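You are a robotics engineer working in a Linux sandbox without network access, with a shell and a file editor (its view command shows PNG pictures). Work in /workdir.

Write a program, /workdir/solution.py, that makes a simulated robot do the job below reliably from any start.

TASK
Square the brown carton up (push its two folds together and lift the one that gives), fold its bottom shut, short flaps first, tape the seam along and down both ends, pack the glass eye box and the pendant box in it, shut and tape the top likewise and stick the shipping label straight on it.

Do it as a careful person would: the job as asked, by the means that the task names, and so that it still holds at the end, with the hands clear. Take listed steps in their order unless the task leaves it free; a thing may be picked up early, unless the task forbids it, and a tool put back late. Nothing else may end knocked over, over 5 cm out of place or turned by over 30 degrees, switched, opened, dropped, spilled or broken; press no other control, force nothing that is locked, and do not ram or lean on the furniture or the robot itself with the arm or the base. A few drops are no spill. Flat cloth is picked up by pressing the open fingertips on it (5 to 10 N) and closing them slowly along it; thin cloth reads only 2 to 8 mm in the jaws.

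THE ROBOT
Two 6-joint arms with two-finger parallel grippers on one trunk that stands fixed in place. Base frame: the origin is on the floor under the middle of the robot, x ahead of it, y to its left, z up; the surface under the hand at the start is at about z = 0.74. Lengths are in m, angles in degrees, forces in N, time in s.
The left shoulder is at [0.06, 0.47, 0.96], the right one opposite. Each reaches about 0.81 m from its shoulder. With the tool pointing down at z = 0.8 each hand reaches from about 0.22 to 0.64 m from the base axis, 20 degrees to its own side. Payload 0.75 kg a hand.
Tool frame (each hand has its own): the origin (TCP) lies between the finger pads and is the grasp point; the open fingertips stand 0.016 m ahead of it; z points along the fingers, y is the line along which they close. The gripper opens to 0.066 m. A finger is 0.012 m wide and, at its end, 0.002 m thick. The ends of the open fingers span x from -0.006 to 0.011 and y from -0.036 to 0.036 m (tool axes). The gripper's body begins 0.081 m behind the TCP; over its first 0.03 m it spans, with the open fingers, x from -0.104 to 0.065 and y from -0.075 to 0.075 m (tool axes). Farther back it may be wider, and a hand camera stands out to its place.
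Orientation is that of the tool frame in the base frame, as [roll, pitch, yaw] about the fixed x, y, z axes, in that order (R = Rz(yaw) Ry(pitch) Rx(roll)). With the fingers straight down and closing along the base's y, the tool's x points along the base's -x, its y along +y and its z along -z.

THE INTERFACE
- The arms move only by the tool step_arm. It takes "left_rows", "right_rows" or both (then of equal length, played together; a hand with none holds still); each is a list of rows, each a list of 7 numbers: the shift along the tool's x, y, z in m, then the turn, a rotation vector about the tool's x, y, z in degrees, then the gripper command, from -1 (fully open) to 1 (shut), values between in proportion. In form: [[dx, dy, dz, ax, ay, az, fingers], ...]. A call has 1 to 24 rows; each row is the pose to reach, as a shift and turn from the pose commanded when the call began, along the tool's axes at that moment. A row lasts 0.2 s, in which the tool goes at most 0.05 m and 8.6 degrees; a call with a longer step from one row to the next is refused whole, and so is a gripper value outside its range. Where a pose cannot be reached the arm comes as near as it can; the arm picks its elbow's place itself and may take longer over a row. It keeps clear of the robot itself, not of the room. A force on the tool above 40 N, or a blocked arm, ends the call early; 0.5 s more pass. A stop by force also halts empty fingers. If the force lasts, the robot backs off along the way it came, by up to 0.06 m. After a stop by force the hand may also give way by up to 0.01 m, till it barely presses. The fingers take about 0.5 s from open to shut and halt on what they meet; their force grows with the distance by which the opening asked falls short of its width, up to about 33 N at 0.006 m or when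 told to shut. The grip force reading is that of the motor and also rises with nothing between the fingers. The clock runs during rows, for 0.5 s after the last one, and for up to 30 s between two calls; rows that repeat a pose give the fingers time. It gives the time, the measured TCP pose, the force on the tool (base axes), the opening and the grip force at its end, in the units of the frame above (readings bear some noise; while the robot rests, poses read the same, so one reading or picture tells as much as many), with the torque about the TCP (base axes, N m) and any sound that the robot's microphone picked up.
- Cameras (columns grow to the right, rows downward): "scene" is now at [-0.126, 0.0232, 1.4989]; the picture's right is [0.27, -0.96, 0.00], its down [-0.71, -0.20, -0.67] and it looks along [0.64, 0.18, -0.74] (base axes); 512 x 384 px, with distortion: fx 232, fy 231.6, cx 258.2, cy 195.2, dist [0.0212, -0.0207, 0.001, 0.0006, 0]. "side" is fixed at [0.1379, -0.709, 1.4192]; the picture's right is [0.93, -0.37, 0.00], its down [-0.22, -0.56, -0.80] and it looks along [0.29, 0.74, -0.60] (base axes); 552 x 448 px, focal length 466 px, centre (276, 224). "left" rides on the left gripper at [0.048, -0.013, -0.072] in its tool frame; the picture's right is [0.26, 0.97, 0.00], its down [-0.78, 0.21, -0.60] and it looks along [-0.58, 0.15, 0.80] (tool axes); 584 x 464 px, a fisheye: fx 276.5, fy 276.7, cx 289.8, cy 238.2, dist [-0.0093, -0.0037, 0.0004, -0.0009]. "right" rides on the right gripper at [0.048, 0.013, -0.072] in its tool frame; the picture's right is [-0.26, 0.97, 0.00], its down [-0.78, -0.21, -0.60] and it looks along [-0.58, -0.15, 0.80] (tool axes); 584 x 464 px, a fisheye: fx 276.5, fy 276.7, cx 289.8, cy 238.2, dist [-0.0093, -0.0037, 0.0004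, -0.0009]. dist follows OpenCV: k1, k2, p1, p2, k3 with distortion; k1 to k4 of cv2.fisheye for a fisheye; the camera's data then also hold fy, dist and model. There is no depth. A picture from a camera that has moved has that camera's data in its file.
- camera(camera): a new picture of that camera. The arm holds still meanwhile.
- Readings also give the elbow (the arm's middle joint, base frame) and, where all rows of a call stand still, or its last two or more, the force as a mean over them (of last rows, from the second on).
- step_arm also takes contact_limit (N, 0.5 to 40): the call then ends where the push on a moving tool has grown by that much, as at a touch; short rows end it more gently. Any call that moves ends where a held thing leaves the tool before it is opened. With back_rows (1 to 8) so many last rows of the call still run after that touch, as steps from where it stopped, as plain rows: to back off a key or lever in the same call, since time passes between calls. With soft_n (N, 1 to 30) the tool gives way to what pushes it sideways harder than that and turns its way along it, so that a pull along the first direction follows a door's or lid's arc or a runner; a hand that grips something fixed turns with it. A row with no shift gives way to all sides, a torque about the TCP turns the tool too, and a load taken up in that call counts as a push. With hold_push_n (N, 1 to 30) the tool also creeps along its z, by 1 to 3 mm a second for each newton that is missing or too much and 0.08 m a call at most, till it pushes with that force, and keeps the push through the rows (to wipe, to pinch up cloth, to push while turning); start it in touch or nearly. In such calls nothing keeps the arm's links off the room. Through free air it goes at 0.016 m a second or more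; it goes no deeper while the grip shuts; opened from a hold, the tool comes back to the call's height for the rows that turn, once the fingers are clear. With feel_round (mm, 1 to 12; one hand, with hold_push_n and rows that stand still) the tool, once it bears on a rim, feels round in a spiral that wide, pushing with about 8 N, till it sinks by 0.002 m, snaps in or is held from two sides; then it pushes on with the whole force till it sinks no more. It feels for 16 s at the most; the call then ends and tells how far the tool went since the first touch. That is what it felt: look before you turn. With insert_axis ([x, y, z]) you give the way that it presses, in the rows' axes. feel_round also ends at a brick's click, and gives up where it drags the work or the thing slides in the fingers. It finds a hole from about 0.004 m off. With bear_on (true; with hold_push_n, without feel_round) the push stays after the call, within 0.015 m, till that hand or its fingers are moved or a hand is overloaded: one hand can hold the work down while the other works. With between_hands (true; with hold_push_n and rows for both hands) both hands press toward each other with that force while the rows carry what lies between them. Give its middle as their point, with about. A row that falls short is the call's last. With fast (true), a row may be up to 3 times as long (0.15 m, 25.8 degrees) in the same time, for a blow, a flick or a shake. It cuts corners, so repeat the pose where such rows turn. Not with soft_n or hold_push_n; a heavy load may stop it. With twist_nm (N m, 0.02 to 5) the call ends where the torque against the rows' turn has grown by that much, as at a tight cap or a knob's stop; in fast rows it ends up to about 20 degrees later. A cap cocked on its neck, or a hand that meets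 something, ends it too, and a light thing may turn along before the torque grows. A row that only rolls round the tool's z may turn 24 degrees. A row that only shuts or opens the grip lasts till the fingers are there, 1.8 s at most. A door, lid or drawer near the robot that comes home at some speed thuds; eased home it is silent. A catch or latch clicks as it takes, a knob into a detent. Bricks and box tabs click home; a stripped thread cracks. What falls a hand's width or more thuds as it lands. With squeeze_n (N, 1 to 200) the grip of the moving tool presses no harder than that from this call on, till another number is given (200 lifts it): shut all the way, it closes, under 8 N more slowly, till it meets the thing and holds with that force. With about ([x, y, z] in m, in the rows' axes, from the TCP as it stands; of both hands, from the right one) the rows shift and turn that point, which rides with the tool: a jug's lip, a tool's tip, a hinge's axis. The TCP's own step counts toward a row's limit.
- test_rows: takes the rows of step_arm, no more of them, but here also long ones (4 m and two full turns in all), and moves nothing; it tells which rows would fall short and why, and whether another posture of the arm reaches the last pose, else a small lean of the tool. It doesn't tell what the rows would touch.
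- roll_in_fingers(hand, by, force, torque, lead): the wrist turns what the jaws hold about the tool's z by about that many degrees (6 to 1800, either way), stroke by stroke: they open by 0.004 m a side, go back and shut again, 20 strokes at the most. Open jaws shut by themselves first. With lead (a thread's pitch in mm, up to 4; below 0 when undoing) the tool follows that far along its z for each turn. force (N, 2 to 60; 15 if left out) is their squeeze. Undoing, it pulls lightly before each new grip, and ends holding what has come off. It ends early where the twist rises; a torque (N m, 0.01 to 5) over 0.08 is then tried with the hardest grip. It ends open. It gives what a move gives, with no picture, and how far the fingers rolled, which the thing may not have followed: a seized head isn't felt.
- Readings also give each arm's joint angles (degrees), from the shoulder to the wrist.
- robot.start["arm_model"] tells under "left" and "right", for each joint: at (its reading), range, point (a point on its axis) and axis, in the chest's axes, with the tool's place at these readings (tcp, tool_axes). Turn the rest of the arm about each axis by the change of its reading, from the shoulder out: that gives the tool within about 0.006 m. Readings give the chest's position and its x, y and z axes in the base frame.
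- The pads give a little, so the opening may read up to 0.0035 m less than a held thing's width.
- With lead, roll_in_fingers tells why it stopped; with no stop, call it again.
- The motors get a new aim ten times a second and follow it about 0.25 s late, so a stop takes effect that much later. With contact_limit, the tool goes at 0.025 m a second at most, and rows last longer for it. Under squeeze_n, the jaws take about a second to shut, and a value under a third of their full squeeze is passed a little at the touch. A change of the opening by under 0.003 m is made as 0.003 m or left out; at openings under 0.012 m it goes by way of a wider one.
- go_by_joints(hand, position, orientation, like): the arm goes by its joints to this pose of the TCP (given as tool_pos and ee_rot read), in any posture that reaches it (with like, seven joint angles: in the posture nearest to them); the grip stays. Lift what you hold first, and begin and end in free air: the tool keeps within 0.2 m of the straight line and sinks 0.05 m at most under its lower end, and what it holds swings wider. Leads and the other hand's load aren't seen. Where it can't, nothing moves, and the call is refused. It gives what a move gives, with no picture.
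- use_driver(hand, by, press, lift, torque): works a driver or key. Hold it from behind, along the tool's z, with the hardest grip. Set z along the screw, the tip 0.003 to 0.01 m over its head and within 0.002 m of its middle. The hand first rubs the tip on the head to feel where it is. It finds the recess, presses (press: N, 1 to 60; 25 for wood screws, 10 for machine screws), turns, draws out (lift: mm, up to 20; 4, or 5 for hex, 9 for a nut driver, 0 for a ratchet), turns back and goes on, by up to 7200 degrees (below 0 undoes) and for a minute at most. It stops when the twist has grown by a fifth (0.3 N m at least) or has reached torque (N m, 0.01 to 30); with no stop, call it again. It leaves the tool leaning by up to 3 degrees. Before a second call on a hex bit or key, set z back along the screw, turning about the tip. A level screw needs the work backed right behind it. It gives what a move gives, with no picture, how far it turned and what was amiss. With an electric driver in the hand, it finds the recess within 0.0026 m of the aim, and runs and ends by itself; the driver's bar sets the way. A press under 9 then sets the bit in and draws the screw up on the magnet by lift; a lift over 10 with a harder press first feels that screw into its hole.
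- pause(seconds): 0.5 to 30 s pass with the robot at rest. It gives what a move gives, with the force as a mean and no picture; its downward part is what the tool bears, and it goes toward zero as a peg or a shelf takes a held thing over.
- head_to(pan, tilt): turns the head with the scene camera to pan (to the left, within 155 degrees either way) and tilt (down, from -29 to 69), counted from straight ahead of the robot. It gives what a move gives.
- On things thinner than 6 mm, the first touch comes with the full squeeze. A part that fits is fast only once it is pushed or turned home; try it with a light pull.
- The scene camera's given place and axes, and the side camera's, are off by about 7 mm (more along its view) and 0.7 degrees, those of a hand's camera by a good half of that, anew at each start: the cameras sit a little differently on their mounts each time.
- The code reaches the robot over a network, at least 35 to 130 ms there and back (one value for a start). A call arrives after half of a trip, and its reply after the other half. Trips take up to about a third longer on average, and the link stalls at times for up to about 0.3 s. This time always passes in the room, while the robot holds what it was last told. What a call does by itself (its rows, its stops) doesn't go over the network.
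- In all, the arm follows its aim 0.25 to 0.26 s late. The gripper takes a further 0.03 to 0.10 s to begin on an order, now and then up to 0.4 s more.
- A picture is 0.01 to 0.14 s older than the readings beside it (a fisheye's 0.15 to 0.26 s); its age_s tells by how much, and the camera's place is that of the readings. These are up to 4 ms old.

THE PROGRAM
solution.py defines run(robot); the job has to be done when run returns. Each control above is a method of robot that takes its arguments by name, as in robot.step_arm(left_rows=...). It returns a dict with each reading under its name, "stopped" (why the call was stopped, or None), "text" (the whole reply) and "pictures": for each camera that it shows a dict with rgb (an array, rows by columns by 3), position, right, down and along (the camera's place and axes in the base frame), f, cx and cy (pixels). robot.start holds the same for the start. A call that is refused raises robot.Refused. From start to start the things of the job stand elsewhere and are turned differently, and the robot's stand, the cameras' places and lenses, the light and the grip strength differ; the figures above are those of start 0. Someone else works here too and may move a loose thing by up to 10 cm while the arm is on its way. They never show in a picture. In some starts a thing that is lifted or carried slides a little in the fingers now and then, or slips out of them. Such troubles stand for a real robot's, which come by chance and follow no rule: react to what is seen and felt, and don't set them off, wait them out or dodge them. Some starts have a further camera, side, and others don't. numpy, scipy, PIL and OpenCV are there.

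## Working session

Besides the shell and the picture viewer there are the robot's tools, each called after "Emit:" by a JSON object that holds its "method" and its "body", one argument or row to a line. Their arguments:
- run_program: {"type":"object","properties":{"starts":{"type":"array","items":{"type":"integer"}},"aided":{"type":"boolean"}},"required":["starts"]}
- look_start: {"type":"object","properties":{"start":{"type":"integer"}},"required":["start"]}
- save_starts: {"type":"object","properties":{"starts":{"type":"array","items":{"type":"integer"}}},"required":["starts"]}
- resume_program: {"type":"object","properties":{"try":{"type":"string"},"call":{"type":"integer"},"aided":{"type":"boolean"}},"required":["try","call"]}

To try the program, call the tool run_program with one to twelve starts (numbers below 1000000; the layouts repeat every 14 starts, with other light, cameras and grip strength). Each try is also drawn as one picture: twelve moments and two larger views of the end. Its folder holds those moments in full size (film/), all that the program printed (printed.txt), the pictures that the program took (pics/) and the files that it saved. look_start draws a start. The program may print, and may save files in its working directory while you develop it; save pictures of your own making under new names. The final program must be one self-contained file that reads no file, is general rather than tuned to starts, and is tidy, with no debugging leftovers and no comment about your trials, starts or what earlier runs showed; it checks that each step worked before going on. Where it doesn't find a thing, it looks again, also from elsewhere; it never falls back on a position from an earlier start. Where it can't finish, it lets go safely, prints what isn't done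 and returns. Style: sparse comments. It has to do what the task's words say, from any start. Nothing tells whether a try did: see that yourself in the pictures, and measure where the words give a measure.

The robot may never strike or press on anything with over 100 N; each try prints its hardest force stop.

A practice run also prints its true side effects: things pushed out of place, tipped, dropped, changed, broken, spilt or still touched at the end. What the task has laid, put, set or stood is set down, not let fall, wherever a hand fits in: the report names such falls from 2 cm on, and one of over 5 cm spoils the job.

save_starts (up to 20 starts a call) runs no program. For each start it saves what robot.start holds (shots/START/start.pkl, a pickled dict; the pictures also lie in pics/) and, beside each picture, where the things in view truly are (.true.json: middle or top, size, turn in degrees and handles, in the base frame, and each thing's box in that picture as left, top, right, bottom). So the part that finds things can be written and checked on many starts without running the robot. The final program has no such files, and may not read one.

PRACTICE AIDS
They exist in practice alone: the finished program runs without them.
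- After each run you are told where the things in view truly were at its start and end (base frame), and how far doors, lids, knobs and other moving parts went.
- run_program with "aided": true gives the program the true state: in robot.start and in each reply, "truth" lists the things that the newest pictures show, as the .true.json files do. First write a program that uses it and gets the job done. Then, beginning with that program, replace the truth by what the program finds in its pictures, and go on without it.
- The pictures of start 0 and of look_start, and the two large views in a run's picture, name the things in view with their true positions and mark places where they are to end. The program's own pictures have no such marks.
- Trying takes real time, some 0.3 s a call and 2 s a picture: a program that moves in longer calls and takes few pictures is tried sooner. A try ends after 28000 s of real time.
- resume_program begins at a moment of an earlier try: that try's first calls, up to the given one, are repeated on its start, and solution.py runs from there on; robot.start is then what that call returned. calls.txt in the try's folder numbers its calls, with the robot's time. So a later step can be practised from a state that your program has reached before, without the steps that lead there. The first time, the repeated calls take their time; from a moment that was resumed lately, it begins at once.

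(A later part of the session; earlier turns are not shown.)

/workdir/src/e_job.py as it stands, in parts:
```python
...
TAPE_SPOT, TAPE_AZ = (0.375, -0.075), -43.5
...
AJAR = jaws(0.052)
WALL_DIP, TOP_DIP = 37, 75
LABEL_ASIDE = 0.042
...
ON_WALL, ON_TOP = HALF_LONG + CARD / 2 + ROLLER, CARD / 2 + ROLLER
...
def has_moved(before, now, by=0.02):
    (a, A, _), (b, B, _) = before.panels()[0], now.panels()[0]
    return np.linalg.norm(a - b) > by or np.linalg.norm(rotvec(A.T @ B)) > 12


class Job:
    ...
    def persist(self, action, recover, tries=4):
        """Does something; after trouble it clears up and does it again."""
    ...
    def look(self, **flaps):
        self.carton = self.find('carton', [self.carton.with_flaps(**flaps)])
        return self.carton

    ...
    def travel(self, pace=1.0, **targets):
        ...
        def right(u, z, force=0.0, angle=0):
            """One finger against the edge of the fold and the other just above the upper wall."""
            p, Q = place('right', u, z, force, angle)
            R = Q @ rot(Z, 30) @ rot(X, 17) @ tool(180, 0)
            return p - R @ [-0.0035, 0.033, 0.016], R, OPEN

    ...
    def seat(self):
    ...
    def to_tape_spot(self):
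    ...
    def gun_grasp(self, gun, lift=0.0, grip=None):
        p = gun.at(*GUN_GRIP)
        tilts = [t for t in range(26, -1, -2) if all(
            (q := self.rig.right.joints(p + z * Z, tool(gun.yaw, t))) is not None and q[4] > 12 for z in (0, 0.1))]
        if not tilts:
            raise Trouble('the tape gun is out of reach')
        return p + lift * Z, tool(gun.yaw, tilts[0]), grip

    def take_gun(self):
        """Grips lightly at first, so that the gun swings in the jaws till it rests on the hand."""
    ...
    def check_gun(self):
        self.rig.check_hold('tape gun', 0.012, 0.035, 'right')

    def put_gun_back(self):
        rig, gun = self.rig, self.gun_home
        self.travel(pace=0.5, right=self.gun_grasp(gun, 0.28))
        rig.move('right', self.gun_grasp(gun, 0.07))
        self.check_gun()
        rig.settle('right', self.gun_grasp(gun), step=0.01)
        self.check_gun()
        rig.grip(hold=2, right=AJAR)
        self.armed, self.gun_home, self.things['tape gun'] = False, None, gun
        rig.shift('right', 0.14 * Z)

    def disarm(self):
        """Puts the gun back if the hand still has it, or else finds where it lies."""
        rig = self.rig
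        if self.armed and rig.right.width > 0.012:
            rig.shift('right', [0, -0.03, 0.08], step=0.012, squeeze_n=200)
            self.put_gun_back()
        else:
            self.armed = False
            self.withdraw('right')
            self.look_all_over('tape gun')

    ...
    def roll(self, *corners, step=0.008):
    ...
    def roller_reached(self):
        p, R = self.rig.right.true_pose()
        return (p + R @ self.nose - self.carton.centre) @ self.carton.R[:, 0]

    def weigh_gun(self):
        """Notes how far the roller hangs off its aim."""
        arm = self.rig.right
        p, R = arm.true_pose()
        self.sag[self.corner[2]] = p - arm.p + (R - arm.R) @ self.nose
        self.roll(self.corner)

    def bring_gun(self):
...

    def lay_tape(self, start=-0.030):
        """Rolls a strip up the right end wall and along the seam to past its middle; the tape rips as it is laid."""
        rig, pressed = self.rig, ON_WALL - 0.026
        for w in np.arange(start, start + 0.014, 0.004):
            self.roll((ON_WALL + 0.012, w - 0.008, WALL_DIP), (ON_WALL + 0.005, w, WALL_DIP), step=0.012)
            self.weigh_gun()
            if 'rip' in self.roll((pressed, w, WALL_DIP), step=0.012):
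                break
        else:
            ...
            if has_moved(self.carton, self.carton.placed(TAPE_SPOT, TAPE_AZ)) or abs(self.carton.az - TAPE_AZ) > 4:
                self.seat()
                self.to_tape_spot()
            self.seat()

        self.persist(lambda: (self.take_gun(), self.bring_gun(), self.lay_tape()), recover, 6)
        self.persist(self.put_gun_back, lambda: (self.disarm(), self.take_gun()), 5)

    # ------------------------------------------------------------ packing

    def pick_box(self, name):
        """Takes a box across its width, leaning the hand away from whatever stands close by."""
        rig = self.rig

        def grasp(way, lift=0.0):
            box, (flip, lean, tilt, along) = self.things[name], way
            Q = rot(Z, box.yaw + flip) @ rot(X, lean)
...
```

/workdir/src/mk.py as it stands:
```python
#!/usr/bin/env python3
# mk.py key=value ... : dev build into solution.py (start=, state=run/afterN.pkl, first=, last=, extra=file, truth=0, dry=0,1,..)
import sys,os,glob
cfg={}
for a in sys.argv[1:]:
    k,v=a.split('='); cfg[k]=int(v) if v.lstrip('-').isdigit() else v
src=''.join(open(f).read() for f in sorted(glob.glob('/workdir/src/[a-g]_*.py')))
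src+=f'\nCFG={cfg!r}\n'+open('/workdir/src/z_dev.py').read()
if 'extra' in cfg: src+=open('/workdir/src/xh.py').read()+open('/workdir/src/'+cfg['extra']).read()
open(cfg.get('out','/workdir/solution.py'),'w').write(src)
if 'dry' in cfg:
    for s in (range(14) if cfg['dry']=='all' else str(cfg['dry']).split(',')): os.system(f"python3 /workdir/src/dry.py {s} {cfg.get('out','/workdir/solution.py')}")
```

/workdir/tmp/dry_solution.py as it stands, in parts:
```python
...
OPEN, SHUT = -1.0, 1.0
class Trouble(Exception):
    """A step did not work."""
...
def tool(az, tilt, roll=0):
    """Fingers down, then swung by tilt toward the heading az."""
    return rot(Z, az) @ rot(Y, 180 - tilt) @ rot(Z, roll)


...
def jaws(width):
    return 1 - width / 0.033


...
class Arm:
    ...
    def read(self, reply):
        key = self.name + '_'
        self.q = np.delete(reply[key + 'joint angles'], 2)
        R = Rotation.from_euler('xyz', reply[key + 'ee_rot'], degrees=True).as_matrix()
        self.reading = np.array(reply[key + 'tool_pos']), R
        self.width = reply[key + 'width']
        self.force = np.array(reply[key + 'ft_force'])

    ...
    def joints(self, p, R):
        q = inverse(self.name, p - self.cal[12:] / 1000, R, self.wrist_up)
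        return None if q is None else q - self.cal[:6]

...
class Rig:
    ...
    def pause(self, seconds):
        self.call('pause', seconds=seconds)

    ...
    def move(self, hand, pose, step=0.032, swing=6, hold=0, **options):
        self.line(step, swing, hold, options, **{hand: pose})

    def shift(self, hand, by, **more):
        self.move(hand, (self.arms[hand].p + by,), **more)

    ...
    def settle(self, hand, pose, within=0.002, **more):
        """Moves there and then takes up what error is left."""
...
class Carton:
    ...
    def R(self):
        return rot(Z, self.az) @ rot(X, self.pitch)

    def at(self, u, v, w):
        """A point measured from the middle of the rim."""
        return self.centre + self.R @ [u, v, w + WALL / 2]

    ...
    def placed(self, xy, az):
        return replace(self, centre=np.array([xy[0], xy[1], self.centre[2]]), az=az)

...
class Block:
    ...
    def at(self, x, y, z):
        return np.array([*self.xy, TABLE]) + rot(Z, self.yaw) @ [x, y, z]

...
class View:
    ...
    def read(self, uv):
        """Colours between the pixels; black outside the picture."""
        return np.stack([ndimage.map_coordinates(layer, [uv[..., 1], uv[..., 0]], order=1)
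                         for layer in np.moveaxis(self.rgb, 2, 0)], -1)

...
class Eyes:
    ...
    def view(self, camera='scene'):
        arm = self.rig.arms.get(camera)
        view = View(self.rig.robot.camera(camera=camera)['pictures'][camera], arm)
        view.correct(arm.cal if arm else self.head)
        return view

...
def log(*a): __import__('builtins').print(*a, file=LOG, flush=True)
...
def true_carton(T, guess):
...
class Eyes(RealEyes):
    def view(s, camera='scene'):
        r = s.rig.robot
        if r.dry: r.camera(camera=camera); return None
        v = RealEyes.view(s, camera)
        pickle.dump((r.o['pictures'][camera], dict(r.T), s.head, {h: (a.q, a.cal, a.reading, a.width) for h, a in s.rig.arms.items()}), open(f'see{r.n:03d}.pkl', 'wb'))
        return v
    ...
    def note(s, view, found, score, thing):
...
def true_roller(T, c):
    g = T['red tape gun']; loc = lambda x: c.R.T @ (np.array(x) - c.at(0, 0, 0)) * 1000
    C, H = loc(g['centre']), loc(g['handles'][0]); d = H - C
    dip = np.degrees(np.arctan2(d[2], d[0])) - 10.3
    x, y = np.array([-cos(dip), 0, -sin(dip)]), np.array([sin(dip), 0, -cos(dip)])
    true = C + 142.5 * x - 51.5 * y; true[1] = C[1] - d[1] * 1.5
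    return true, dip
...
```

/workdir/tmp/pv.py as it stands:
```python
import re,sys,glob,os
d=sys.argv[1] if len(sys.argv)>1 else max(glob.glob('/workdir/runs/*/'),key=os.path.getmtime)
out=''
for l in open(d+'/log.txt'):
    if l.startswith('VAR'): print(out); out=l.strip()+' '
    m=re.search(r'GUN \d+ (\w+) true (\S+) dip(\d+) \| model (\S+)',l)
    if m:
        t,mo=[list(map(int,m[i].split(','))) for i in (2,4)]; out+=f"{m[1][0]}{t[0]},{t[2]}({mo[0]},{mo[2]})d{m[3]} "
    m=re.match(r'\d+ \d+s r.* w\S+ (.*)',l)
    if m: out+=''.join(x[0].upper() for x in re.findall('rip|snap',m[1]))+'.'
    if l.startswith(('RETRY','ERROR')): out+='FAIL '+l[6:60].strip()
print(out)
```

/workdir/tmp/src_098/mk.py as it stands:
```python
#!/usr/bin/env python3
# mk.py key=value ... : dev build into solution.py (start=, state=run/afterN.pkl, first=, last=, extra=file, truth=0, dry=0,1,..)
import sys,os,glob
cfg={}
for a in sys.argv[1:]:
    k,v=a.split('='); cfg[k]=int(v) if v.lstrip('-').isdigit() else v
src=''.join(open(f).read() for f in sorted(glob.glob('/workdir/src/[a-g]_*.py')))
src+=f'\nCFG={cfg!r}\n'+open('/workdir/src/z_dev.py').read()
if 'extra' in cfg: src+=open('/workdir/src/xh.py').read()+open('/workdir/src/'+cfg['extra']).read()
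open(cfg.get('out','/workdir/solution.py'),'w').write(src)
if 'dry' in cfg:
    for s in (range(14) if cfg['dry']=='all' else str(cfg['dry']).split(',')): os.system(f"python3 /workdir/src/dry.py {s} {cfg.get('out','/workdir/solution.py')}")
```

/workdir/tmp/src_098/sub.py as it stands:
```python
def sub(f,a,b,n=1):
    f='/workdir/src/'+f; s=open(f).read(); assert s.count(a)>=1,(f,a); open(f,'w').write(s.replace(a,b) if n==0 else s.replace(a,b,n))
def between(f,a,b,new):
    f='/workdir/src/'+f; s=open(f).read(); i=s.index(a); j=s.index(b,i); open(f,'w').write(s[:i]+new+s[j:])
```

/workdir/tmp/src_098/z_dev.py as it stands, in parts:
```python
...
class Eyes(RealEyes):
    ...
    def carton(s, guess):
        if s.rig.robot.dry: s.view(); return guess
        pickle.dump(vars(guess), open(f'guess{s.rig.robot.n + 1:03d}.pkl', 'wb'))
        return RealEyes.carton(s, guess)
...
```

```bash
cd /workdir; python3 tmp/pv.py; V=$(grep VIEW runs/104_start26/log.txt | cut -c6- | tr '\n' ',' | sed 's/,$//'); python3 tmp/wall.py 104_start26:$V
```

```text
..............
VAR back ...R.p121,-33(111,-25)d41 ..p120,-52(110,-43)d41 ..p120,-34(109,-23)d42 .R.p120,-16(109,-5)d42 .h103,15(91,26)d50 R.d92,15(87,16)d53 RR.t47,13(42,13)d74 S...........................
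VAR (-0.033, -0.02, 0) 0.026 ....p120,-44(111,-36)d41 .R.p120,-34(109,-24)d42 ..p120,-16(108,-5)d43 .h105,13(91,26)d52 .d93,14(87,15)d54 SRR.t48,13(42,12)d74 S..
VAR (-0.033, -0.02, 0) 0.02 ....p121,-40(113,-34)d40 ..p120,-30(112,-22)d41 ..p120,-11(111,-3)d41 .h103,19(94,26)d49 .d96,14(91,15)d54 RR.t46,14(42,12)d74 S..
VAR (-0.033, -0.02, 0) 0.02 ....p121,-43(112,-35)d41 ..p120,-30(112,-23)d41 ..p120,-11(111,-3)d41 .h103,19(94,26)d50 .d97,14(90,15)d54 RR.t46,14(43,12)d74 S..
VAR (-0.024, 0) 0.015 ....p121,-31(114,-25)d39 ..p120,-8(113,-3)d40 .h105,20(96,26)d49 .d98,15(93,15)d53 RR.t47,14(43,12)d74 S..
VAR (-0.024, 0) 0.026 ....p120,-37(111,-29)d41 .R.p120,-18(110,-7)d42 .h104,15(91,25)d50 R.d92,14(88,15)d53 RR.t47,13(43,13)d74 S.............
```

View /workdir/tmp/m.png

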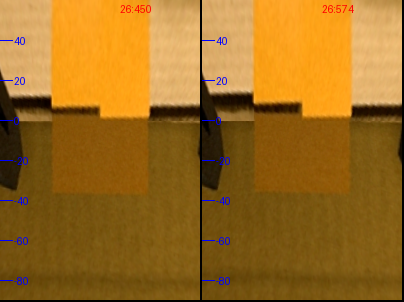

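```bash
cd /workdir; grep -h -E "VAR|GUN [0-9]+ (press|rim)" runs/101_start26/log.txt runs/104_start26/log.txt | sed -E 's/ c3[0-9]+,-[0-9]+ az-[0-9]+ F[0-9]+ K[0-9]+//; s/GUN [0-9]+ //' | cut -c1-120
```

```text
VAR 31/26
  press true 120,-1,-39 dip35 | model 112,2,-31 | cmd 91,9,-12 | j1 -1.9 F10,4,-4 w22.0 rip
  rim true 120,0,-11 dip37 | model 109,1,2 | cmd 91,9,25 | j1 -1.5 F4,1,-7 w22.2 
VAR 31/26
  press true 119,3,-39 dip35 | model 113,3,-29 | cmd 91,8,-10 | j1 -1.9 F11,4,-4 w22.0 rip
  rim true 120,6,-12 dip37 | model 111,3,5 | cmd 92,9,27 | j1 -1.5 F4,1,-7 w22.5 
VAR 37/34
VAR 37/34
  press true 120,-2,-46 dip44 | model 106,0,-32 | cmd 82,8,-13 | j1 -2.1 F10,5,-5 w23.0 rip
  rim true 120,-2,-18 dip46 | model 102,1,3 | cmd 82,8,24 | j1 -1.5 F4,1,-6 w23.2 
VAR 31/34
  press true 120,-5,-43 dip37 | model 109,3,-29 | cmd 85,9,-11 | j1 -2.2 F11,5,-5 w22.7 rip
  rim true 120,-3,-17 dip40 | model 105,2,3 | cmd 85,9,26 | j1 -1.6 F4,1,-7 w23.2 
VAR 31/34
  press true 120,-7,-44 dip37 | model 112,2,-30 | cmd 85,8,-11 | j1 -2.4 F11,4,-5 w22.5 rip
  rim true 120,-10,-24 dip41 | model 105,1,1 | cmd 85,8,26 | j1 -1.5 F4,0,-8 w23.2 
VAR 37/26
  press true 120,0,-46 dip44 | model 111,1,-25 | cmd 87,8,-6 | j1 -2.0 F10,5,-5 w22.5 rip
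  rim true 121,-2,-25 dip48 | model 104,2,7 | cmd 87,8,28 | j1 -1.2 F3,1,-7 w23.5 
VAR 37/42
VAR 37/42
  press true 120,0,-52 dip46 | model 102,3,-32 | cmd 75,9,-13 | j1 -2.3 F10,5,-5 w23.5 rip
  rim true 120,-3,-25 dip48 | model 97,1,2 | cmd 75,9,24 | j1 -1.8 F4,1,-7 w23.8 
VAR 31/26
  press true 120,-2,-42 dip36 | model 113,1,-32 | cmd 91,8,-13 | j1 -2.0 F11,4,-5 w22.0 rip
  rim true 120,1,-11 dip37 | model 111,0,2 | cmd 91,8,24 | j1 -1.8 F4,0,-7 w22.2 
VAR back
  press true 121,-1,-33 dip41 | model 111,0,-25 | cmd 91,7,-6 | j1 -1.5 F11,5,-5 w22.0 rip
  press true 120,-1,-52 dip41 | model 110,0,-43 | cmd 91,7,-24 | j1 -1.5 F10,6,-5 w22.0 
  press true 120,-1,-34 dip42 | model 109,0,-23 | cmd 91,7,-4 | j1 -1.4 F10,4,-4 w22.0 
  press true 120,-1,-16 dip42 | model 109,1,-5 | cmd 91,7,15 | j1 -1.2 F10,6,-4 w22.0 rip
VAR (-0.033, -0.02, 0) 0.026
  press true 120,-2,-44 dip41 | model 111,1,-36 | cmd 92,8,-16 | j1 -1.6 F11,5,-5 w21.7 
  press true 120,-1,-34 dip42 | model 109,2,-24 | cmd 92,8,-3 | j1 -1.3 F9,5,-4 w22.0 rip
  press true 120,0,-16 dip43 | model 108,2,-5 | cmd 92,8,16 | j1 -1.2 F9,6,-5 w22.0 
VAR (-0.033, -0.02, 0) 0.02
  press true 121,-1,-40 dip40 | model 113,2,-34 | cmd 98,8,-16 | j1 -1.2 F9,4,-4 w21.7 
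  press true 120,0,-30 dip41 | model 112,2,-22 | cmd 98,8,-3 | j1 -0.9 F8,6,-4 w21.7 
  press true 120,-1,-11 dip41 | model 111,3,-3 | cmd 98,8,16 | j1 -0.9 F9,6,-4 w21.7 
VAR (-0.033, -0.02, 0) 0.02
  press true 121,0,-43 dip41 | model 112,2,-35 | cmd 97,8,-16 | j1 -1.2 F9,6,-4 w21.7 
  press true 120,0,-30 dip41 | model 112,2,-23 | cmd 97,8,-3 | j1 -1.1 F9,4,-5 w21.7 
  press true 120,-2,-11 dip41 | model 111,2,-3 | cmd 97,8,16 | j1 -1.2 F9,6,-4 w21.7 
VAR (-0.024, 0) 0.015
  press true 121,1,-31 dip39 | model 114,2,-25 | cmd 104,8,-8 | j1 -0.7 F8,6,-5 w21.7 
  press true 120,1,-8 dip40 | model 113,2,-3 | cmd 104,8,16 | j1 -0.5 F8,6,-4 w21.7 
VAR (-0.024, 0) 0.026
  press true 120,-1,-37 dip41 | model 111,2,-29 | cmd 91,7,-10 | j1 -1.6 F10,6,-5 w21.7 
  press true 120,2,-18 dip42 | model 110,1,-7 | cmd 91,7,14 | j1 -1.3 F10,5,-4 w22.0 rip
```

```bash
cd /workdir/src; cat > x2.py <<'EOF'
def tap(self, pre, dw, step, dip, peek, w=-0.020):
    rig = self.rig
    self.roll((ON_WALL + 0.028, 0.02, 50), (ON_WALL + 0.012, w - 0.008, dip), (ON_WALL + 0.005, w, dip), step=0.016)
    f0 = (self.carton.R.T @ rig.right.force)[0]
    h = self.roll((ON_WALL - pre, w + dw, dip), step=step)
    a = rig.right; out = f"{'R' if 'rip' in h else '-'}{(self.carton.R.T @ a.force)[0]:.0f}/{-(a.q - a.joints(a.p, a.R))[0]:.1f}"
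    if peek:
        self.eyes.view(); t, d = true_roller(rig.robot.T, true_carton(rig.robot.T, self.carton)); out += f"[w{t[2]:.0f} d{d:.0f}]"
    h2 = self.roll((ON_WALL + 0.03, w, dip), (ON_WALL + 0.028, 0.035, 55), (0.14, 0.08, 62), step=0.016)
    return out + ('s' if 'snap' in h2 else '')
def extra(job):
    for dw in (0, -0.007, -0.014):
        job.take_gun(); job.bring_gun()
        job.roll((ON_WALL + 0.005, -0.02, WALL_DIP)); job.weigh_gun()
        for pre, step, dip in ((0.02, 0.012, 37), (0.02, 0.03, 37), (0.026, 0.012, 37), (0.026, 0.02, 37), (0.026, 0.012, 32), (0.033, 0.013, 37)):
            log('TAP', dw, pre, step, dip, *[tap(job, pre, dw, step, dip, k == 2) for k in range(3)])
        job.put_gun_back()
EOF
python3 mk.py state=099_start26/after6.pkl first=99 extra=x2.py quiet=9999
```

```text
(no output)
```

Emit:
{"method": "resume_program", "body": {
  "try": "099_start26",
  "call": 397,
  "aided": true
}}

```text
start 26: the program ran to its end; ended at 1313 s after 272 calls; force stops 0; side effects: carton back bottom is still touched; carton front bottom is still touched; picture: runs/105_start26/film.png
truly, at the start (base frame, m): brown carton middle [0.412, -0.028, 0.742], turned -90.0 degrees; glass eye box middle [0.29, 0.163, 0.765], turned -104.0 degrees; brown carton inside top [0.375, -0.028, 0.836], turned -90.0 degrees; pendant box middle [0.4, 0.18, 0.76], turned -93.0 degrees; shipping label middle [0.51, 0.18, 0.815], turned -90.0 degrees; brown carton left bottom flap middle [0.326, -0.015, 0.749], turned to 0.0 degrees (shut 90.0, open 0.0); brown carton front bottom flap middle [0.322, -0.028, 0.742], turned to 0.0 degrees (shut 90.0, open 0.0); brown carton left wall middle [0.412, -0.015, 0.749], turned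 to 2.0 degrees (shut 90.0, open 0.0); brown carton back bottom flap middle [0.322, -0.212, 0.752], turned to 0.0 degrees (shut 90.0, open 0.0); brown carton back wall middle [0.412, -0.212, 0.752], turned to 178.0 degrees (shut 90.0, open 0.0); brown carton left top flap middle [0.498, -0.015, 0.749], turned to 0.0 degrees (shut 90.0, open 0.0); label feeder middle [0.536, 0.18, 0.777], turned -90.0 degrees; brown carton front top flap middle [0.502, -0.028, 0.742], turned to 0.0 degrees (shut 90.0, open 0.0); brown carton back top flap middle [0.502, -0.212, 0.752], turned to 0.0 degrees (shut 90.0, open 0.0); red tape gun middle [0.474, -0.426, 0.769], turned 10.0 degrees
truly, at the end (base frame, m): brown carton middle [0.434, -0.006, 0.876], turned 139.0 degrees; glass eye box middle [0.29, 0.163, 0.765], turned -104.0 degrees; brown carton inside top [0.372, -0.077, 0.914], turned 139.0 degrees; pendant box middle [0.4, 0.18, 0.76], turned -93.0 degrees; shipping label middle [0.51, 0.18, 0.815], turned -90.0 degrees; brown carton right bottom flap middle [0.324, -0.036, 0.916], turned to 89.8 degrees (shut 90.0, open 0.0); brown carton right wall middle [0.289, -0.004, 0.876], turned to 87.9 degrees (shut 90.0, open 0.0); brown carton back bottom flap middle [0.336, -0.108, 0.92], turned to 89.0 degrees (shut 90.0, open 0.0); brown carton front bottom flap middle [0.403, -0.041, 0.92], turned to 90.0 degrees (shut 90.0, open 0.0); brown carton back wall middle [0.305, -0.143, 0.876], turned to 92.1 degrees (shut 90.0, open 0.0); brown carton right top flap middle [0.289, -0.004, 0.79], turned to -0.3 degrees (shut 90.0, open 0.0); red tape gun middle [0.488, -0.428, 0.769], turned 10.0 degrees; brown carton left wall middle [0.45, -0.145, 0.876], turned to 87.9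 degrees (shut 90.0, open 0.0); brown carton back top flap middle [0.305, -0.143, 0.786], turned to 0.8 degrees (shut 90.0, open 0.0); brown carton front top flap middle [0.434, -0.006, 0.786], turned to 0.0 degrees (shut 90.0, open 0.0); brown carton left top flap middle [0.45, -0.145, 0.79], turned to 0.0 degrees (shut 90.0, open 0.0)
truly, parts that move: brown carton left bottom flap turns from 90 (shut) to 0 (open) degrees: 0 at the start, 0 to 89.8 on the way, 89.8 at the end; brown carton front bottom flap turns from 90 (shut) to 0 (open) degrees: 0 at the start, 0 to 90 on the way, 90 at the end; brown carton left wall turns from 90 (shut) to 0 (open) degrees: 2 at the start, 2 to 88.5 on the way, 87.9 at the end; brown carton back bottom flap turns from 90 (shut) to 0 (open) degrees: 0 at the start, 0 to 90.1 on the way, 89 at the end; brown carton back wall turns from 90 (shut) to 0 (open) degrees: 178 at the start, 91.5 to 178 on the way, 92.1 at the end; brown carton left top flap turns from 90 (shut) to 0 (open) degrees: 0 at the start, 0 to 0 on the way, 0 at the end; brown carton front top flap turns from 90 (shut) to 0 (open) degrees: 0 at the start, -0.2 to 0.1 on the way, 0 at the end; brown carton back top flap turns from 90 (shut) to 0 (open) degrees: 0 at the start, 0 to 1 on the way, 0.8 at the end
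```

```bash
cd /workdir; ./lg "TAP|ERROR|q1.00"
```

```text
/workdir/runs/105_start26/
  SEE 415 s q1.00/0.60 Gun (501,-193,1091) y149 | true 93,-9,50 e-5,2,-2 vs prior 5,0,6 rot 1,-1,0
TAP 0 0.02 0.012 37 -9/1.1 -10/1.1 -10/1.1[w-26 d40]
TAP 0 0.02 0.03 37 R8/0.9s R9/1.0s R8/1.1[w-30 d41]s
TAP 0 0.026 0.012 37 R10/1.5s R10/1.5s R10/1.5[w-32 d42]s
TAP 0 0.026 0.02 37 R10/1.5s R10/1.5s R11/1.4[w-32 d42]s
TAP 0 0.026 0.012 32 R9/1.6s R11/1.7s R10/1.7[w-33 d37]s
TAP 0 0.033 0.013 37 R11/2.0s R11/2.0s R11/1.9[w-37 d43]s
  SEE 504 s q1.00/0.60 Gun (500,-195,1094) y150 | true 94,-8,52 e-5,-1,-1 vs prior 2,-1,7 rot 2,-2,0
TAP -0.007 0.02 0.012 37 -10/1.2 -10/1.1 -9/1.1[w-37 d41]
TAP -0.007 0.02 0.03 37 -9/1.0 R9/0.9s R9/1.0[w-40 d42]s
TAP -0.007 0.026 0.012 37 R9/1.5s R10/1.5s R9/1.4[w-43 d43]s
TAP -0.007 0.026 0.02 37 R10/1.4s R10/1.3s R10/1.4[w-42 d43]s
TAP -0.007 0.026 0.012 32 R10/1.6s -11/1.6 -10/1.6[w-45 d38]
TAP -0.007 0.033 0.013 37 R10/2.0s -11/2.0 -11/1.9[w-47 d44]
  SEE 595 s q1.00/0.63 Gun (500,-194,1096) y149 | true 97,-9,53 e-7,0,-1 vs prior 2,0,5 rot 1,-1,0
TAP -0.014 0.02 0.012 37 -9/1.3 -9/1.2 -10/1.2[w-43 d41]
TAP -0.014 0.02 0.03 37 R8/1.1s -9/1.1 R9/1.1[w-46 d42]s
TAP -0.014 0.026 0.012 37 -9/1.5 -9/1.5 -9/1.4[w-52 d43]
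TAP -0.014 0.026 0.02 37 -9/1.5 -10/1.4 -9/1.5[w-51 d43]
TAP -0.014 0.026 0.012 32 -10/1.5 -10/1.5 -11/1.5[w-53 d39]
TAP -0.014 0.033 0.013 37 -10/2.0 -11/1.9 -11/1.9[w-55 d45]
```

```bash
cd /workdir/src; cat sub.py
python3 - <<'EOF'
s=open('e_job.py').read()
a=s.index("    def lay_tape(self"); b=s.index("    # ------------------------------------------------------------ packing")
s=s[:a]+'''    def dab(self, w):
        """Taps the roller on the end wall; rolling would not press hard enough. The tape rips where it is laid."""
        self.roll((self.wall + 0.015, self.corner[1], WALL_DIP), (self.wall + 0.015, w, WALL_DIP), step=0.014)
        if w < -0.04: self.peek('before')
        heard = self.roll((self.wall - 0.017, w, WALL_DIP), step=0.04)
        self.wall = self.roller_reached()
        self.peek('press')
        return heard

    def lay_tape(self):
        """Lays a strip from halfway down the right end wall, over the rim and along the seam to past its middle."""
        rig, self.wall = self.rig, ON_WALL - 0.008
        self.roll((ON_WALL + 0.012, -0.048, WALL_DIP), (ON_WALL + 0.007, -0.043, WALL_DIP), step=0.012)
        self.weigh_gun()
        for w in (-0.043, -0.039, -0.035, -0.023):
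            self.dab(w)
        if not any('rip' in self.dab(w) for w in (-0.006, -0.003, 0)):
            raise Trouble('the tape did not take on the end wall')
        clear, landing, above = self.wall + 0.013, self.wall - 0.019, ON_TOP + 0.012
        heard = self.roll((clear, self.corner[1], WALL_DIP), (clear, above, 50), (landing, above, 70))
        self.peek('hop')
        heard += self.roll((landing, ON_TOP - 0.013, TOP_DIP))
        self.peek('down')
        heard += self.roll((0.025, ON_TOP - 0.013, TOP_DIP))
        self.peek('top')
        if self.roller_reached() > 0.042:
            raise Trouble('the roller caught on the rim')
        rig.shift('left', self.carton.R @ [-0.01, 0, 0.03])
        rig.shift('left', self.carton.R @ [-0.12, 0, 0.06])
        heard += self.roll((-0.03, ON_TOP - 0.013, TOP_DIP))
        cut = self.roll((-0.03, ON_TOP + 0.01, TOP_DIP), (0.01, 0.05, TOP_DIP), (0.10, 0.06, TOP_DIP), step=0.012)
        if 'snap' in heard or 'snap' not in cut:
            raise Trouble('the tape did not tear off where it should')
        self.roll((0.14, 0.10, 68), step=0.014)

    def check_tape(self):
        carton = self.look()
        self.travel(right=(carton.at(0.15, 0, 0.05), carton.R @ tool(180, 22), OPEN))
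        self.rig.pause(0.5)
        self.eyes.view('right')
        self.note('TAPEVIEW', self.rig.robot.n)

    def tape_half(self):
        def attempt():
            self.take_gun()
            self.bring_gun()
            self.lay_tape()
            self.persist(self.put_gun_back, lambda: (self.disarm(), self.take_gun()), 5)
            self.check_tape()

        def recover():
            self.disarm()
            self.look()
            if has_moved(self.carton, self.carton.placed(TAPE_SPOT, TAPE_AZ)) or abs(self.carton.az - TAPE_AZ) > 6:
                self.seat()
                self.to_tape_spot()
            self.seat()

        self.persist(attempt, recover, 6)

'''+s[b:]
s=s.replace("WALL_DIP, TOP_DIP = 37, 75","WALL_DIP, TOP_DIP = 39, 75")
open('e_job.py','w').write(s)
EOF
cat > x2.py <<'EOF'
def extra(job):
    for k in range(4):
        log('VAR', k); job.tape_half(); job.seat()
EOF
sed -i "s/GUN \\\\d+ (\\\\w+) true/GUN \\\\d+ (\\\\w+) true/" ../tmp/pv.py
python3 mk.py state=099_start26/after6.pkl first=99 extra=x2.py; grep -B12 -A22 "stopped in row 1" ../runs/099_start11/log.txt | cut -c1-170 | head -48
```

```text
def sub(f,a,b,n=1):
    f='/workdir/src/'+f; s=open(f).read(); assert s.count(a)>=1,(f,a); open(f,'w').write(s.replace(a,b) if n==0 else s.replace(a,b,n))
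def between(f,a,b,new):
    f='/workdir/src/'+f; s=open(f).read(); i=s.index(a); j=s.index(b,i); open(f,'w').write(s[:i]+new+s[j:])
218 418s l(321,-17,957) e0,-2,4 r1 F4,-8,2 w65.6  
219 419s l(232,65,1017) e0,0,-1 r0 F2,-5,0 w65.6  
220 422s r(425,-115,1115) e0,-1,-2 r2 F4,3,2 w21.8 # rip 
221 425s r(520,-203,1175) e1,-3,-7 r1 F-5,-2,-7 w21.8 # snap 
222 427s r(566,-245,1204) e2,-2,-7 r1 F-6,-1,-7 w21.8  
  NOTE detour r 64 0 0
225 440s r(534,-418,1045) e-1,-1,-10 r1 F7,1,-4 w21.8  
226 442s r(534,-418,835) e-3,-3,-6 r1 F0,0,-3 w21.8  
227 444s r(534,-418,765) e2,-2,6 r1 F-7,0,14 w21.8  
228 445s r(533,-417,761) e5,-3,10 r2 F-7,-3,21 w21.8  
229 446s r(529,-415,756) e9,-4,14 r2 F-8,-2,23 w21.8  
230 447s r(526,-414,752) e12,-5,18 r3 F-9,-3,30 w21.8  
231 448s r(533,-418,761) e0,0,0 r0 F-2,0,3 w40.3  stopped in row 1 (right hand): the force on the tool passed its limit at 40 N (the readings are from after the
RETRY stopped in row 1 (right hand): the force on the tool passed its limit at 40 N (the readings are from after the stop); the commanded pose is now the measured one; tr
232 450s r(533,-448,841) e4,0,7 r1 F0,1,-4 w51.9  
  NOTE detour r 148 0 0
234 455s r(534,-418,1045) e1,0,-1 r0 F1,-1,-2 w51.9  
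235 457s r(534,-418,835) e-1,2,0 r0 F0,0,2 w51.9  
RETRY the tape gun is not in the jaws; trying again disarm:1478 put_gun_back:1466 check_gun:1460 <lambda>:1819
236 459s r(534,-448,915) e0,0,-1 r0 F0,1,-3 w51.9  
  NOTE detour r 161 0 0
237 461s r(534,-418,1045) e1,-1,-2 r0 F1,0,-2 w51.9  
238 463s r(534,-418,835) e-2,1,-2 r0 F2,0,2 w51.9  
RETRY the tape gun is not in the jaws; trying again disarm:1478 put_gun_back:1466 check_gun:1460 <lambda>:1819
239 465s r(534,-448,915) e2,0,0 r0 F0,0,-2 w51.9  
  NOTE detour r 161 0 0
240 468s r(534,-418,1045) e0,0,0 r0 F1,0,-2 w51.9  
241 470s r(534,-418,835) e0,0,0 r0 F1,0,1 w51.9  
RETRY the tape gun is not in the jaws; trying again disarm:1478 put_gun_back:1466 check_gun:1460 <lambda>:1819
242 472s r(534,-448,915) e1,0,-1 r0 F1,1,-4 w51.9  
  NOTE detour r 161 0 0
243 474s r(534,-418,1045) e0,0,-3 r0 F0,0,-2 w51.9  
244 476s r(534,-418,835) e-1,1,1 r0 F1,0,2 w51.9  
ERROR Trouble('the tape gun is not in the jaws') tape_half:1573 persist:899 <lambda>:1573 disarm:1478 put_gun_back:1466 check_gun:1460 <lambda>:1819 check_hold:327
```

Emit:
{"method": "resume_program", "body": {
  "try": "099_start26",
  "call": 397,
  "aided": true
}}

```text
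start 26: the program ran to its end; ended at 1694 s after 665 calls; force stops 0; side effects: carton front bottom is still touched; picture: runs/106_start26/film.png
truly, at the start (base frame, m): brown carton middle [0.412, -0.028, 0.742], turned -90.0 degrees; glass eye box middle [0.29, 0.163, 0.765], turned -104.0 degrees; brown carton inside top [0.375, -0.028, 0.836], turned -90.0 degrees; pendant box middle [0.4, 0.18, 0.76], turned -93.0 degrees; shipping label middle [0.51, 0.18, 0.815], turned -90.0 degrees; brown carton left bottom flap middle [0.326, -0.015, 0.749], turned to 0.0 degrees (shut 90.0, open 0.0); brown carton front bottom flap middle [0.322, -0.028, 0.742], turned to 0.0 degrees (shut 90.0, open 0.0); brown carton left wall middle [0.412, -0.015, 0.749], turned to 2.0 degrees (shut 90.0, open 0.0); brown carton back bottom flap middle [0.322, -0.212, 0.752], turned to 0.0 degrees (shut 90.0, open 0.0); brown carton back wall middle [0.412, -0.212, 0.752], turned to 178.0 degrees (shut 90.0, open 0.0); brown carton left top flap middle [0.498, -0.015, 0.749], turned to 0.0 degrees (shut 90.0, open 0.0); label feeder middle [0.536, 0.18, 0.777], turned -90.0 degrees; brown carton front top flap middle [0.502, -0.028, 0.742], turned to 0.0 degrees (shut 90.0, open 0.0); brown carton back top flap middle [0.502, -0.212, 0.752], turned to 0.0 degrees (shut 90.0, open 0.0); red tape gun middle [0.474, -0.426, 0.769], turned 10.0 degrees
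truly, at the end (base frame, m): brown carton middle [0.44, -0.007, 0.876], turned 137.0 degrees; glass eye box middle [0.29, 0.166, 0.765], turned -104.0 degrees; brown carton inside top [0.376, -0.077, 0.914], turned 137.0 degrees; pendant box middle [0.4, 0.18, 0.76], turned -93.0 degrees; shipping label middle [0.51, 0.18, 0.815], turned -90.0 degrees; brown carton right bottom flap middle [0.328, -0.035, 0.916], turned to 89.8 degrees (shut 90.0, open 0.0); brown carton right wall middle [0.295, -0.002, 0.876], turned to 87.9 degrees (shut 90.0, open 0.0); brown carton back bottom flap middle [0.339, -0.107, 0.92], turned to 89.1 degrees (shut 90.0, open 0.0); brown carton front bottom flap middle [0.408, -0.042, 0.92], turned to 90.0 degrees (shut 90.0, open 0.0); brown carton left wall middle [0.452, -0.147, 0.876], turned to 87.9 degrees (shut 90.0, open 0.0); brown carton left bottom flap middle [0.418, -0.114, 0.916], turned to 89.8 degrees (shut 90.0, open 0.0); brown carton back wall middle [0.307, -0.142, 0.876], turned to 92.1 degrees (shut 90.0, open 0.0); brown carton right top flap middle [0.295, -0.002, 0.79], turned to 0.0 degrees (shut 90.0, open 0.0); brown carton left top flap middle [0.452, -0.147, 0.79], turned to 0.0 degrees (shut 90.0, open 0.0); brown carton back top flap middle [0.308, -0.141, 0.786], turned to 1.2 degrees (shut 90.0, open 0.0); brown carton front top flap middle [0.44, -0.007, 0.786], turned to 0.0 degrees (shut 90.0, open 0.0)
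truly, parts that move: brown carton left bottom flap turns from 90 (shut) to 0 (open) degrees: 0 at the start, 0 to 89.9 on the way, 89.8 at the end; brown carton front bottom flap turns from 90 (shut) to 0 (open) degrees: 0 at the start, 0 to 90.3 on the way, 90 at the end; brown carton left wall turns from 90 (shut) to 0 (open) degrees: 2 at the start, 2 to 88.5 on the way, 87.9 at the end; brown carton back bottom flap turns from 90 (shut) to 0 (open) degrees: 0 at the start, 0 to 90.1 on the way, 89.1 at the end; brown carton back wall turns from 90 (shut) to 0 (open) degrees: 178 at the start, 91.5 to 178 on the way, 92.1 at the end; brown carton left top flap turns from 90 (shut) to 0 (open) degrees: 0 at the start, 0 to 0 on the way, 0 at the end; brown carton front top flap turns from 90 (shut) to 0 (open) degrees: 0 at the start, -1.3 to 0.9 on the way, 0 at the end; brown carton back top flap turns from 90 (shut) to 0 (open) degrees: 0 at the start, -0.2 to 2.8 on the way, 1.2 at the end
```

```bash
cd /workdir; python3 tmp/pv.py; V=$(grep TAPEVIEW runs/106_start26/log.txt | awk '{print $3}' | tr '\n' ',' | sed 's/,$//'); python3 tmp/wall.py 106_start26:$V
```

```text
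VAR 0 ..................b132,-38(125,-36)d40 .p120,-50(112,-46)d43 ..p120,-49(110,-42)d44 ..p119,-45(109,-37)d44 .R.p120,-36(108,-25)d45 .R.p120,-22(106,-10)d45 .h100,22(87,26)d72 R.d93,13(83,16)d75 R.t30,13(20,15)d75 R.S...........
VAR 1 ...............b129,-42(123,-42)d40 .p120,-54(109,-44)d44 ..p121,-50(107,-39)d45 ..p120,-51(105,-36)d46 .R.p120,-39(103,-23)d47 .R.p119,-24(101,-7)d47 .h95,20(81,27)d73 .d88,14(78,17)d76 .t30,14(20,17)d76 S..FAIL the tape did not tear off where it should; trying agai..........................b131,-40(125,-41)d40 .p120,-53(109,-44)d44 ..p120,-53(106,-40)d46 ..p121,-52(104,-37)d47 .R.p121,-43(102,-24)d48 ..p120,-29(100,-9)d48 ..p120,-27(98,-6)d49 ..p121,-27(97,-2)d50 FAIL the tape did not take on the end wall; trying againS........................b131,-41(125,-40)d40 .p121,-53(110,-45)d44 ..p120,-50(108,-40)d45 ..p121,-50(106,-35)d46 .R.p119,-40(104,-25)d46 .R.p120,-23(104,-6)d46 .h97,19(84,25)d73 .d91,14(81,16)d75 .t33,13(22,16)d76 S..FAIL the tape did not tear off where it should; trying agai..........................b132,-39(126,-39)d40 .p120,-54(110,-45)d44 ..p120,-51(109,-41)d45 ..p120,-50(107,-37)d45 .R.p120,-40(104,-24)d46 ..p121,-25(103,-6)d47 ..p120,-24(101,-5)d48 ..p120,-23(99,-1)d49 FAIL the tape did not take on the end wall; trying again.S.......................b133,-42(125,-39)d40 .p120,-45(113,-41)d40 ..p119,-37(112,-34)d41 ..p118,-31(111,-28)d40 ..p120,-23(112,-18)d41 .R.p117,-11(109,-5)d43 .h98,26(87,28)d71 R.d91,15(85,14)d73 .t91,14(86,13)d74 R.S.............
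VAR 2 .................b130,-39(124,-42)d39 .p121,-51(110,-44)d44 ..p119,-45(107,-37)d45 ..p119,-44(105,-34)d46 .R.p120,-36(104,-22)d47 .R.p121,-22(102,-5)d48 .h97,22(86,25)d73 .d92,14(83,15)d76 .t33,13(23,14)d76 S..FAIL the tape did not tear off where it should; trying agai.................................b131,-41(125,-40)d40 .p120,-52(111,-47)d43 ..p120,-49(110,-43)d44 ..p121,-47(108,-38)d45 .R.p119,-37(107,-27)d45 .R.p121,-19(107,-7)d46 .h98,22(88,25)d72 R.d97,14(87,16)d76 RR.t32,14(24,15)d75 R.S...........
VAR 3 ..................b134,-41(127,-39)d40 .p121,-55(109,-45)d44 ..p119,-50(106,-39)d45 ..p121,-52(105,-38)d46 ..p121,-42(104,-26)d47 ..p122,-26(102,-7)d47 .R.p120,-28(100,-7)d48 .h94,20(80,27)d73 .d92,13(79,17)d77 .t34,14(23,17)d76 S..FAIL the tape did not tear off where it should; trying agai.........................b133,-42(127,-40)d40 .p120,-51(112,-45)d43 ..p120,-48(110,-41)d44 ..p121,-45(110,-36)d44 .R.p121,-37(109,-26)d45 .R.p119,-21(106,-9)d45 .h95,24(85,27)d72 R.d94,15(84,16)d75 RR.t30,15(21,15)d75 R.S.............
```

View /workdir/tmp/m.png

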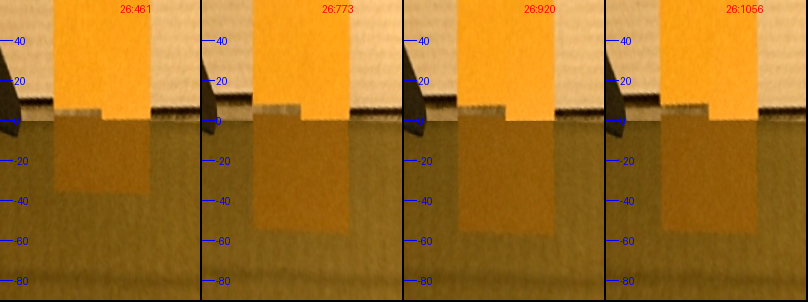

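```bash
cd /workdir/src
python3 - <<'EOF'
from sub import *
between('e_job.py',"    def dab(self","        self.peek('hop')",'''    def dab(self, w, wall):
        """Taps the roller on the end wall, since rolling up it would twist the gun out of the jaws."""
        self.roll((wall + 0.014, self.corner[1], WALL_DIP), (wall + 0.014, w, WALL_DIP), step=0.014)
        heard = self.roll((wall - 0.017, w, WALL_DIP), step=0.02)
        self.peek('press')
        return heard

    def lay_tape(self):
        """Lays a strip from halfway down the right end wall to past the middle of the seam; it rips as it is laid."""
        rig, (lowest, *heights) = self.rig, DABS
        self.roll((ON_WALL + 0.012, lowest - 0.006, WALL_DIP), (ON_WALL + 0.005, lowest, WALL_DIP), step=0.012)
        self.weigh_gun()
        heard, wall = self.dab(lowest, ON_WALL - 0.009), self.roller_reached()
        if 'rip' not in heard + ''.join(self.dab(w, wall) for w in heights):
            raise Trouble('the tape did not take on the end wall')
        clear, landing, above = wall + 0.013, self.roller_reached() - 0.017, ON_TOP + 0.012
        heard = self.roll((clear, self.corner[1], WALL_DIP), (clear, above, 50), (landing, above, 70))
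''')
sub('e_job.py',"        if self.roller_reached() > 0.042:\n            raise Trouble('the roller caught on the rim')","        if self.roller_reached() > 0.042 or 'rip' not in heard:\n            raise Trouble('the tape did not come over the rim')")
sub('e_job.py',"WALL_DIP, TOP_DIP = 39, 75\n","WALL_DIP, TOP_DIP = 38, 75\nDABS = -0.04, -0.036, -0.032, -0.028, -0.024, -0.008, 0.003\n")
sub('e_job.py',"""        rig.move('right', self.gun_grasp(gun, 0.07))
        self.check_gun()
        rig.settle('right', self.gun_grasp(gun), step=0.01)
""","""        rig.move('right', self.gun_grasp(gun, 0.07))
        self.check_gun()
        rig.move('right', self.gun_grasp(gun), step=0.01)
""")
sub('e_job.py',"if self.armed and rig.right.width > 0.012:","if self.armed and 0.012 < rig.right.width < 0.035:")
EOF
cat > x2.py <<'EOF'
def extra(job):
    for k in range(3):
        log('VAR', k); job.tape_half(); job.seat()
EOF
python3 mk.py state=099_start26/after6.pkl first=99 extra=x2.py
```

```text
(no output)
```

Emit:
{"method": "resume_program", "body": {
  "try": "099_start26",
  "call": 397,
  "aided": true
}}

```text
start 26: the program ran to its end; ended at 1131 s after 275 calls; force stops 0; side effects: carton front bottom is still touched; picture: runs/107_start26/film.png
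truly, at the start (base frame, m): brown carton middle [0.412, -0.028, 0.742], turned -90.0 degrees; glass eye box middle [0.29, 0.163, 0.765], turned -104.0 degrees; brown carton inside top [0.375, -0.028, 0.836], turned -90.0 degrees; pendant box middle [0.4, 0.18, 0.76], turned -93.0 degrees; shipping label middle [0.51, 0.18, 0.815], turned -90.0 degrees; brown carton left bottom flap middle [0.326, -0.015, 0.749], turned to 0.0 degrees (shut 90.0, open 0.0); brown carton front bottom flap middle [0.322, -0.028, 0.742], turned to 0.0 degrees (shut 90.0, open 0.0); brown carton left wall middle [0.412, -0.015, 0.749], turned to 2.0 degrees (shut 90.0, open 0.0); brown carton back bottom flap middle [0.322, -0.212, 0.752], turned to 0.0 degrees (shut 90.0, open 0.0); brown carton back wall middle [0.412, -0.212, 0.752], turned to 178.0 degrees (shut 90.0, open 0.0); brown carton left top flap middle [0.498, -0.015, 0.749], turned to 0.0 degrees (shut 90.0, open 0.0); label feeder middle [0.536, 0.18, 0.777], turned -90.0 degrees; brown carton front top flap middle [0.502, -0.028, 0.742], turned to 0.0 degrees (shut 90.0, open 0.0); brown carton back top flap middle [0.502, -0.212, 0.752], turned to 0.0 degrees (shut 90.0, open 0.0); red tape gun middle [0.474, -0.426, 0.769], turned 10.0 degrees
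truly, at the end (base frame, m): brown carton middle [0.433, -0.009, 0.876], turned 138.0 degrees; glass eye box middle [0.29, 0.163, 0.765], turned -104.0 degrees; brown carton inside top [0.37, -0.078, 0.914], turned 138.0 degrees; pendant box middle [0.4, 0.18, 0.76], turned -93.0 degrees; shipping label middle [0.51, 0.18, 0.815], turned -90.0 degrees; brown carton right bottom flap middle [0.322, -0.037, 0.916], turned to 89.8 degrees (shut 90.0, open 0.0); brown carton right wall middle [0.288, -0.005, 0.876], turned to 88.0 degrees (shut 90.0, open 0.0); brown carton back bottom flap middle [0.333, -0.109, 0.92], turned to 89.6 degrees (shut 90.0, open 0.0); brown carton front bottom flap middle [0.402, -0.043, 0.92], turned to 90.0 degrees (shut 90.0, open 0.0); brown carton left wall middle [0.447, -0.148, 0.876], turned to 88.0 degrees (shut 90.0, open 0.0); brown carton left bottom flap middle [0.413, -0.115, 0.916], turned to 89.8 degrees (shut 90.0, open 0.0); brown carton back wall middle [0.302, -0.144, 0.876], turned to 92.0 degrees (shut 90.0, open 0.0); brown carton right top flap middle [0.288, -0.004, 0.79], turned to -0.3 degrees (shut 90.0, open 0.0); brown carton left top flap middle [0.447, -0.148, 0.79], turned to 0.0 degrees (shut 90.0, open 0.0); brown carton back top flap middle [0.303, -0.143, 0.786], turned to 1.6 degrees (shut 90.0, open 0.0); brown carton front top flap middle [0.433, -0.009, 0.786], turned to -0.2 degrees (shut 90.0, open 0.0)
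truly, parts that move: brown carton left bottom flap turns from 90 (shut) to 0 (open) degrees: 0 at the start, 0 to 89.8 on the way, 89.8 at the end; brown carton front bottom flap turns from 90 (shut) to 0 (open) degrees: 0 at the start, 0 to 90.1 on the way, 90 at the end; brown carton left wall turns from 90 (shut) to 0 (open) degrees: 2 at the start, 2 to 88.5 on the way, 88 at the end; brown carton back bottom flap turns from 90 (shut) to 0 (open) degrees: 0 at the start, 0 to 90.1 on the way, 89.6 at the end; brown carton back wall turns from 90 (shut) to 0 (open) degrees: 178 at the start, 91.5 to 178 on the way, 92 at the end; brown carton left top flap turns from 90 (shut) to 0 (open) degrees: 0 at the start, 0 to 0 on the way, 0 at the end; brown carton front top flap turns from 90 (shut) to 0 (open) degrees: 0 at the start, -0.7 to 0 on the way, -0.2 at the end; brown carton back top flap turns from 90 (shut) to 0 (open) degrees: 0 at the start, 0 to 2.1 on the way, 1.6 at the end
```

```bash
cd /workdir; python3 tmp/pv.py | sed -E 's/\.{3,}/ /g; s/p1[12][0-9],//g'; cd src; python3 mk.py state=099_start10/after4.pkl first=99 extra=x2.py
```

```text
VAR 0  -50(111,-42)d42 .R.-47(110,-38)d43 ..-43(109,-33)d43 .R.-41(109,-29)d43 ..-38(108,-25)d43 ..-25(107,-10)d44 .R.-13(106,1)d44 .h101,21(89,26)d72 R.d100,14(90,16)d75 RR.t31,14(21,16)d75 R.S 
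VAR 1  -51(110,-42)d42 ..-49(108,-38)d43 ..-49(107,-35)d44 .R.-45(106,-31)d44 .R.-41(105,-26)d44 ..-29(104,-11)d45 ..-18(104,-1)d45 .h98,21(86,26)d72 R.d96,14(85,17)d76 .t31,14(20,16)d76 S..FAIL the tape did not tear off where it should; trying agai -50(112,-44)d42 ..-46(110,-40)d42 .R.-44(109,-37)d43 ..-40(109,-32)d43 .R.-40(109,-29)d44 ..-25(109,-13)d44 .R.-12(108,-1)d44 .h101,24(91,27)d72 R.d101,13(92,15)d76 RR.t30,13(21,15)d75 R.S 
VAR 2  -49(111,-43)d42 ..-46(111,-39)d42 .R.-42(110,-35)d42 .R.-38(110,-30)d42 ..-37(109,-28)d43 ..-23(108,-14)d43 .R.-14(108,-1)d44 .h101,22(90,26)d72 R.d103,13(92,15)d76 RR.t30,14(21,15)d75 R.S 
```

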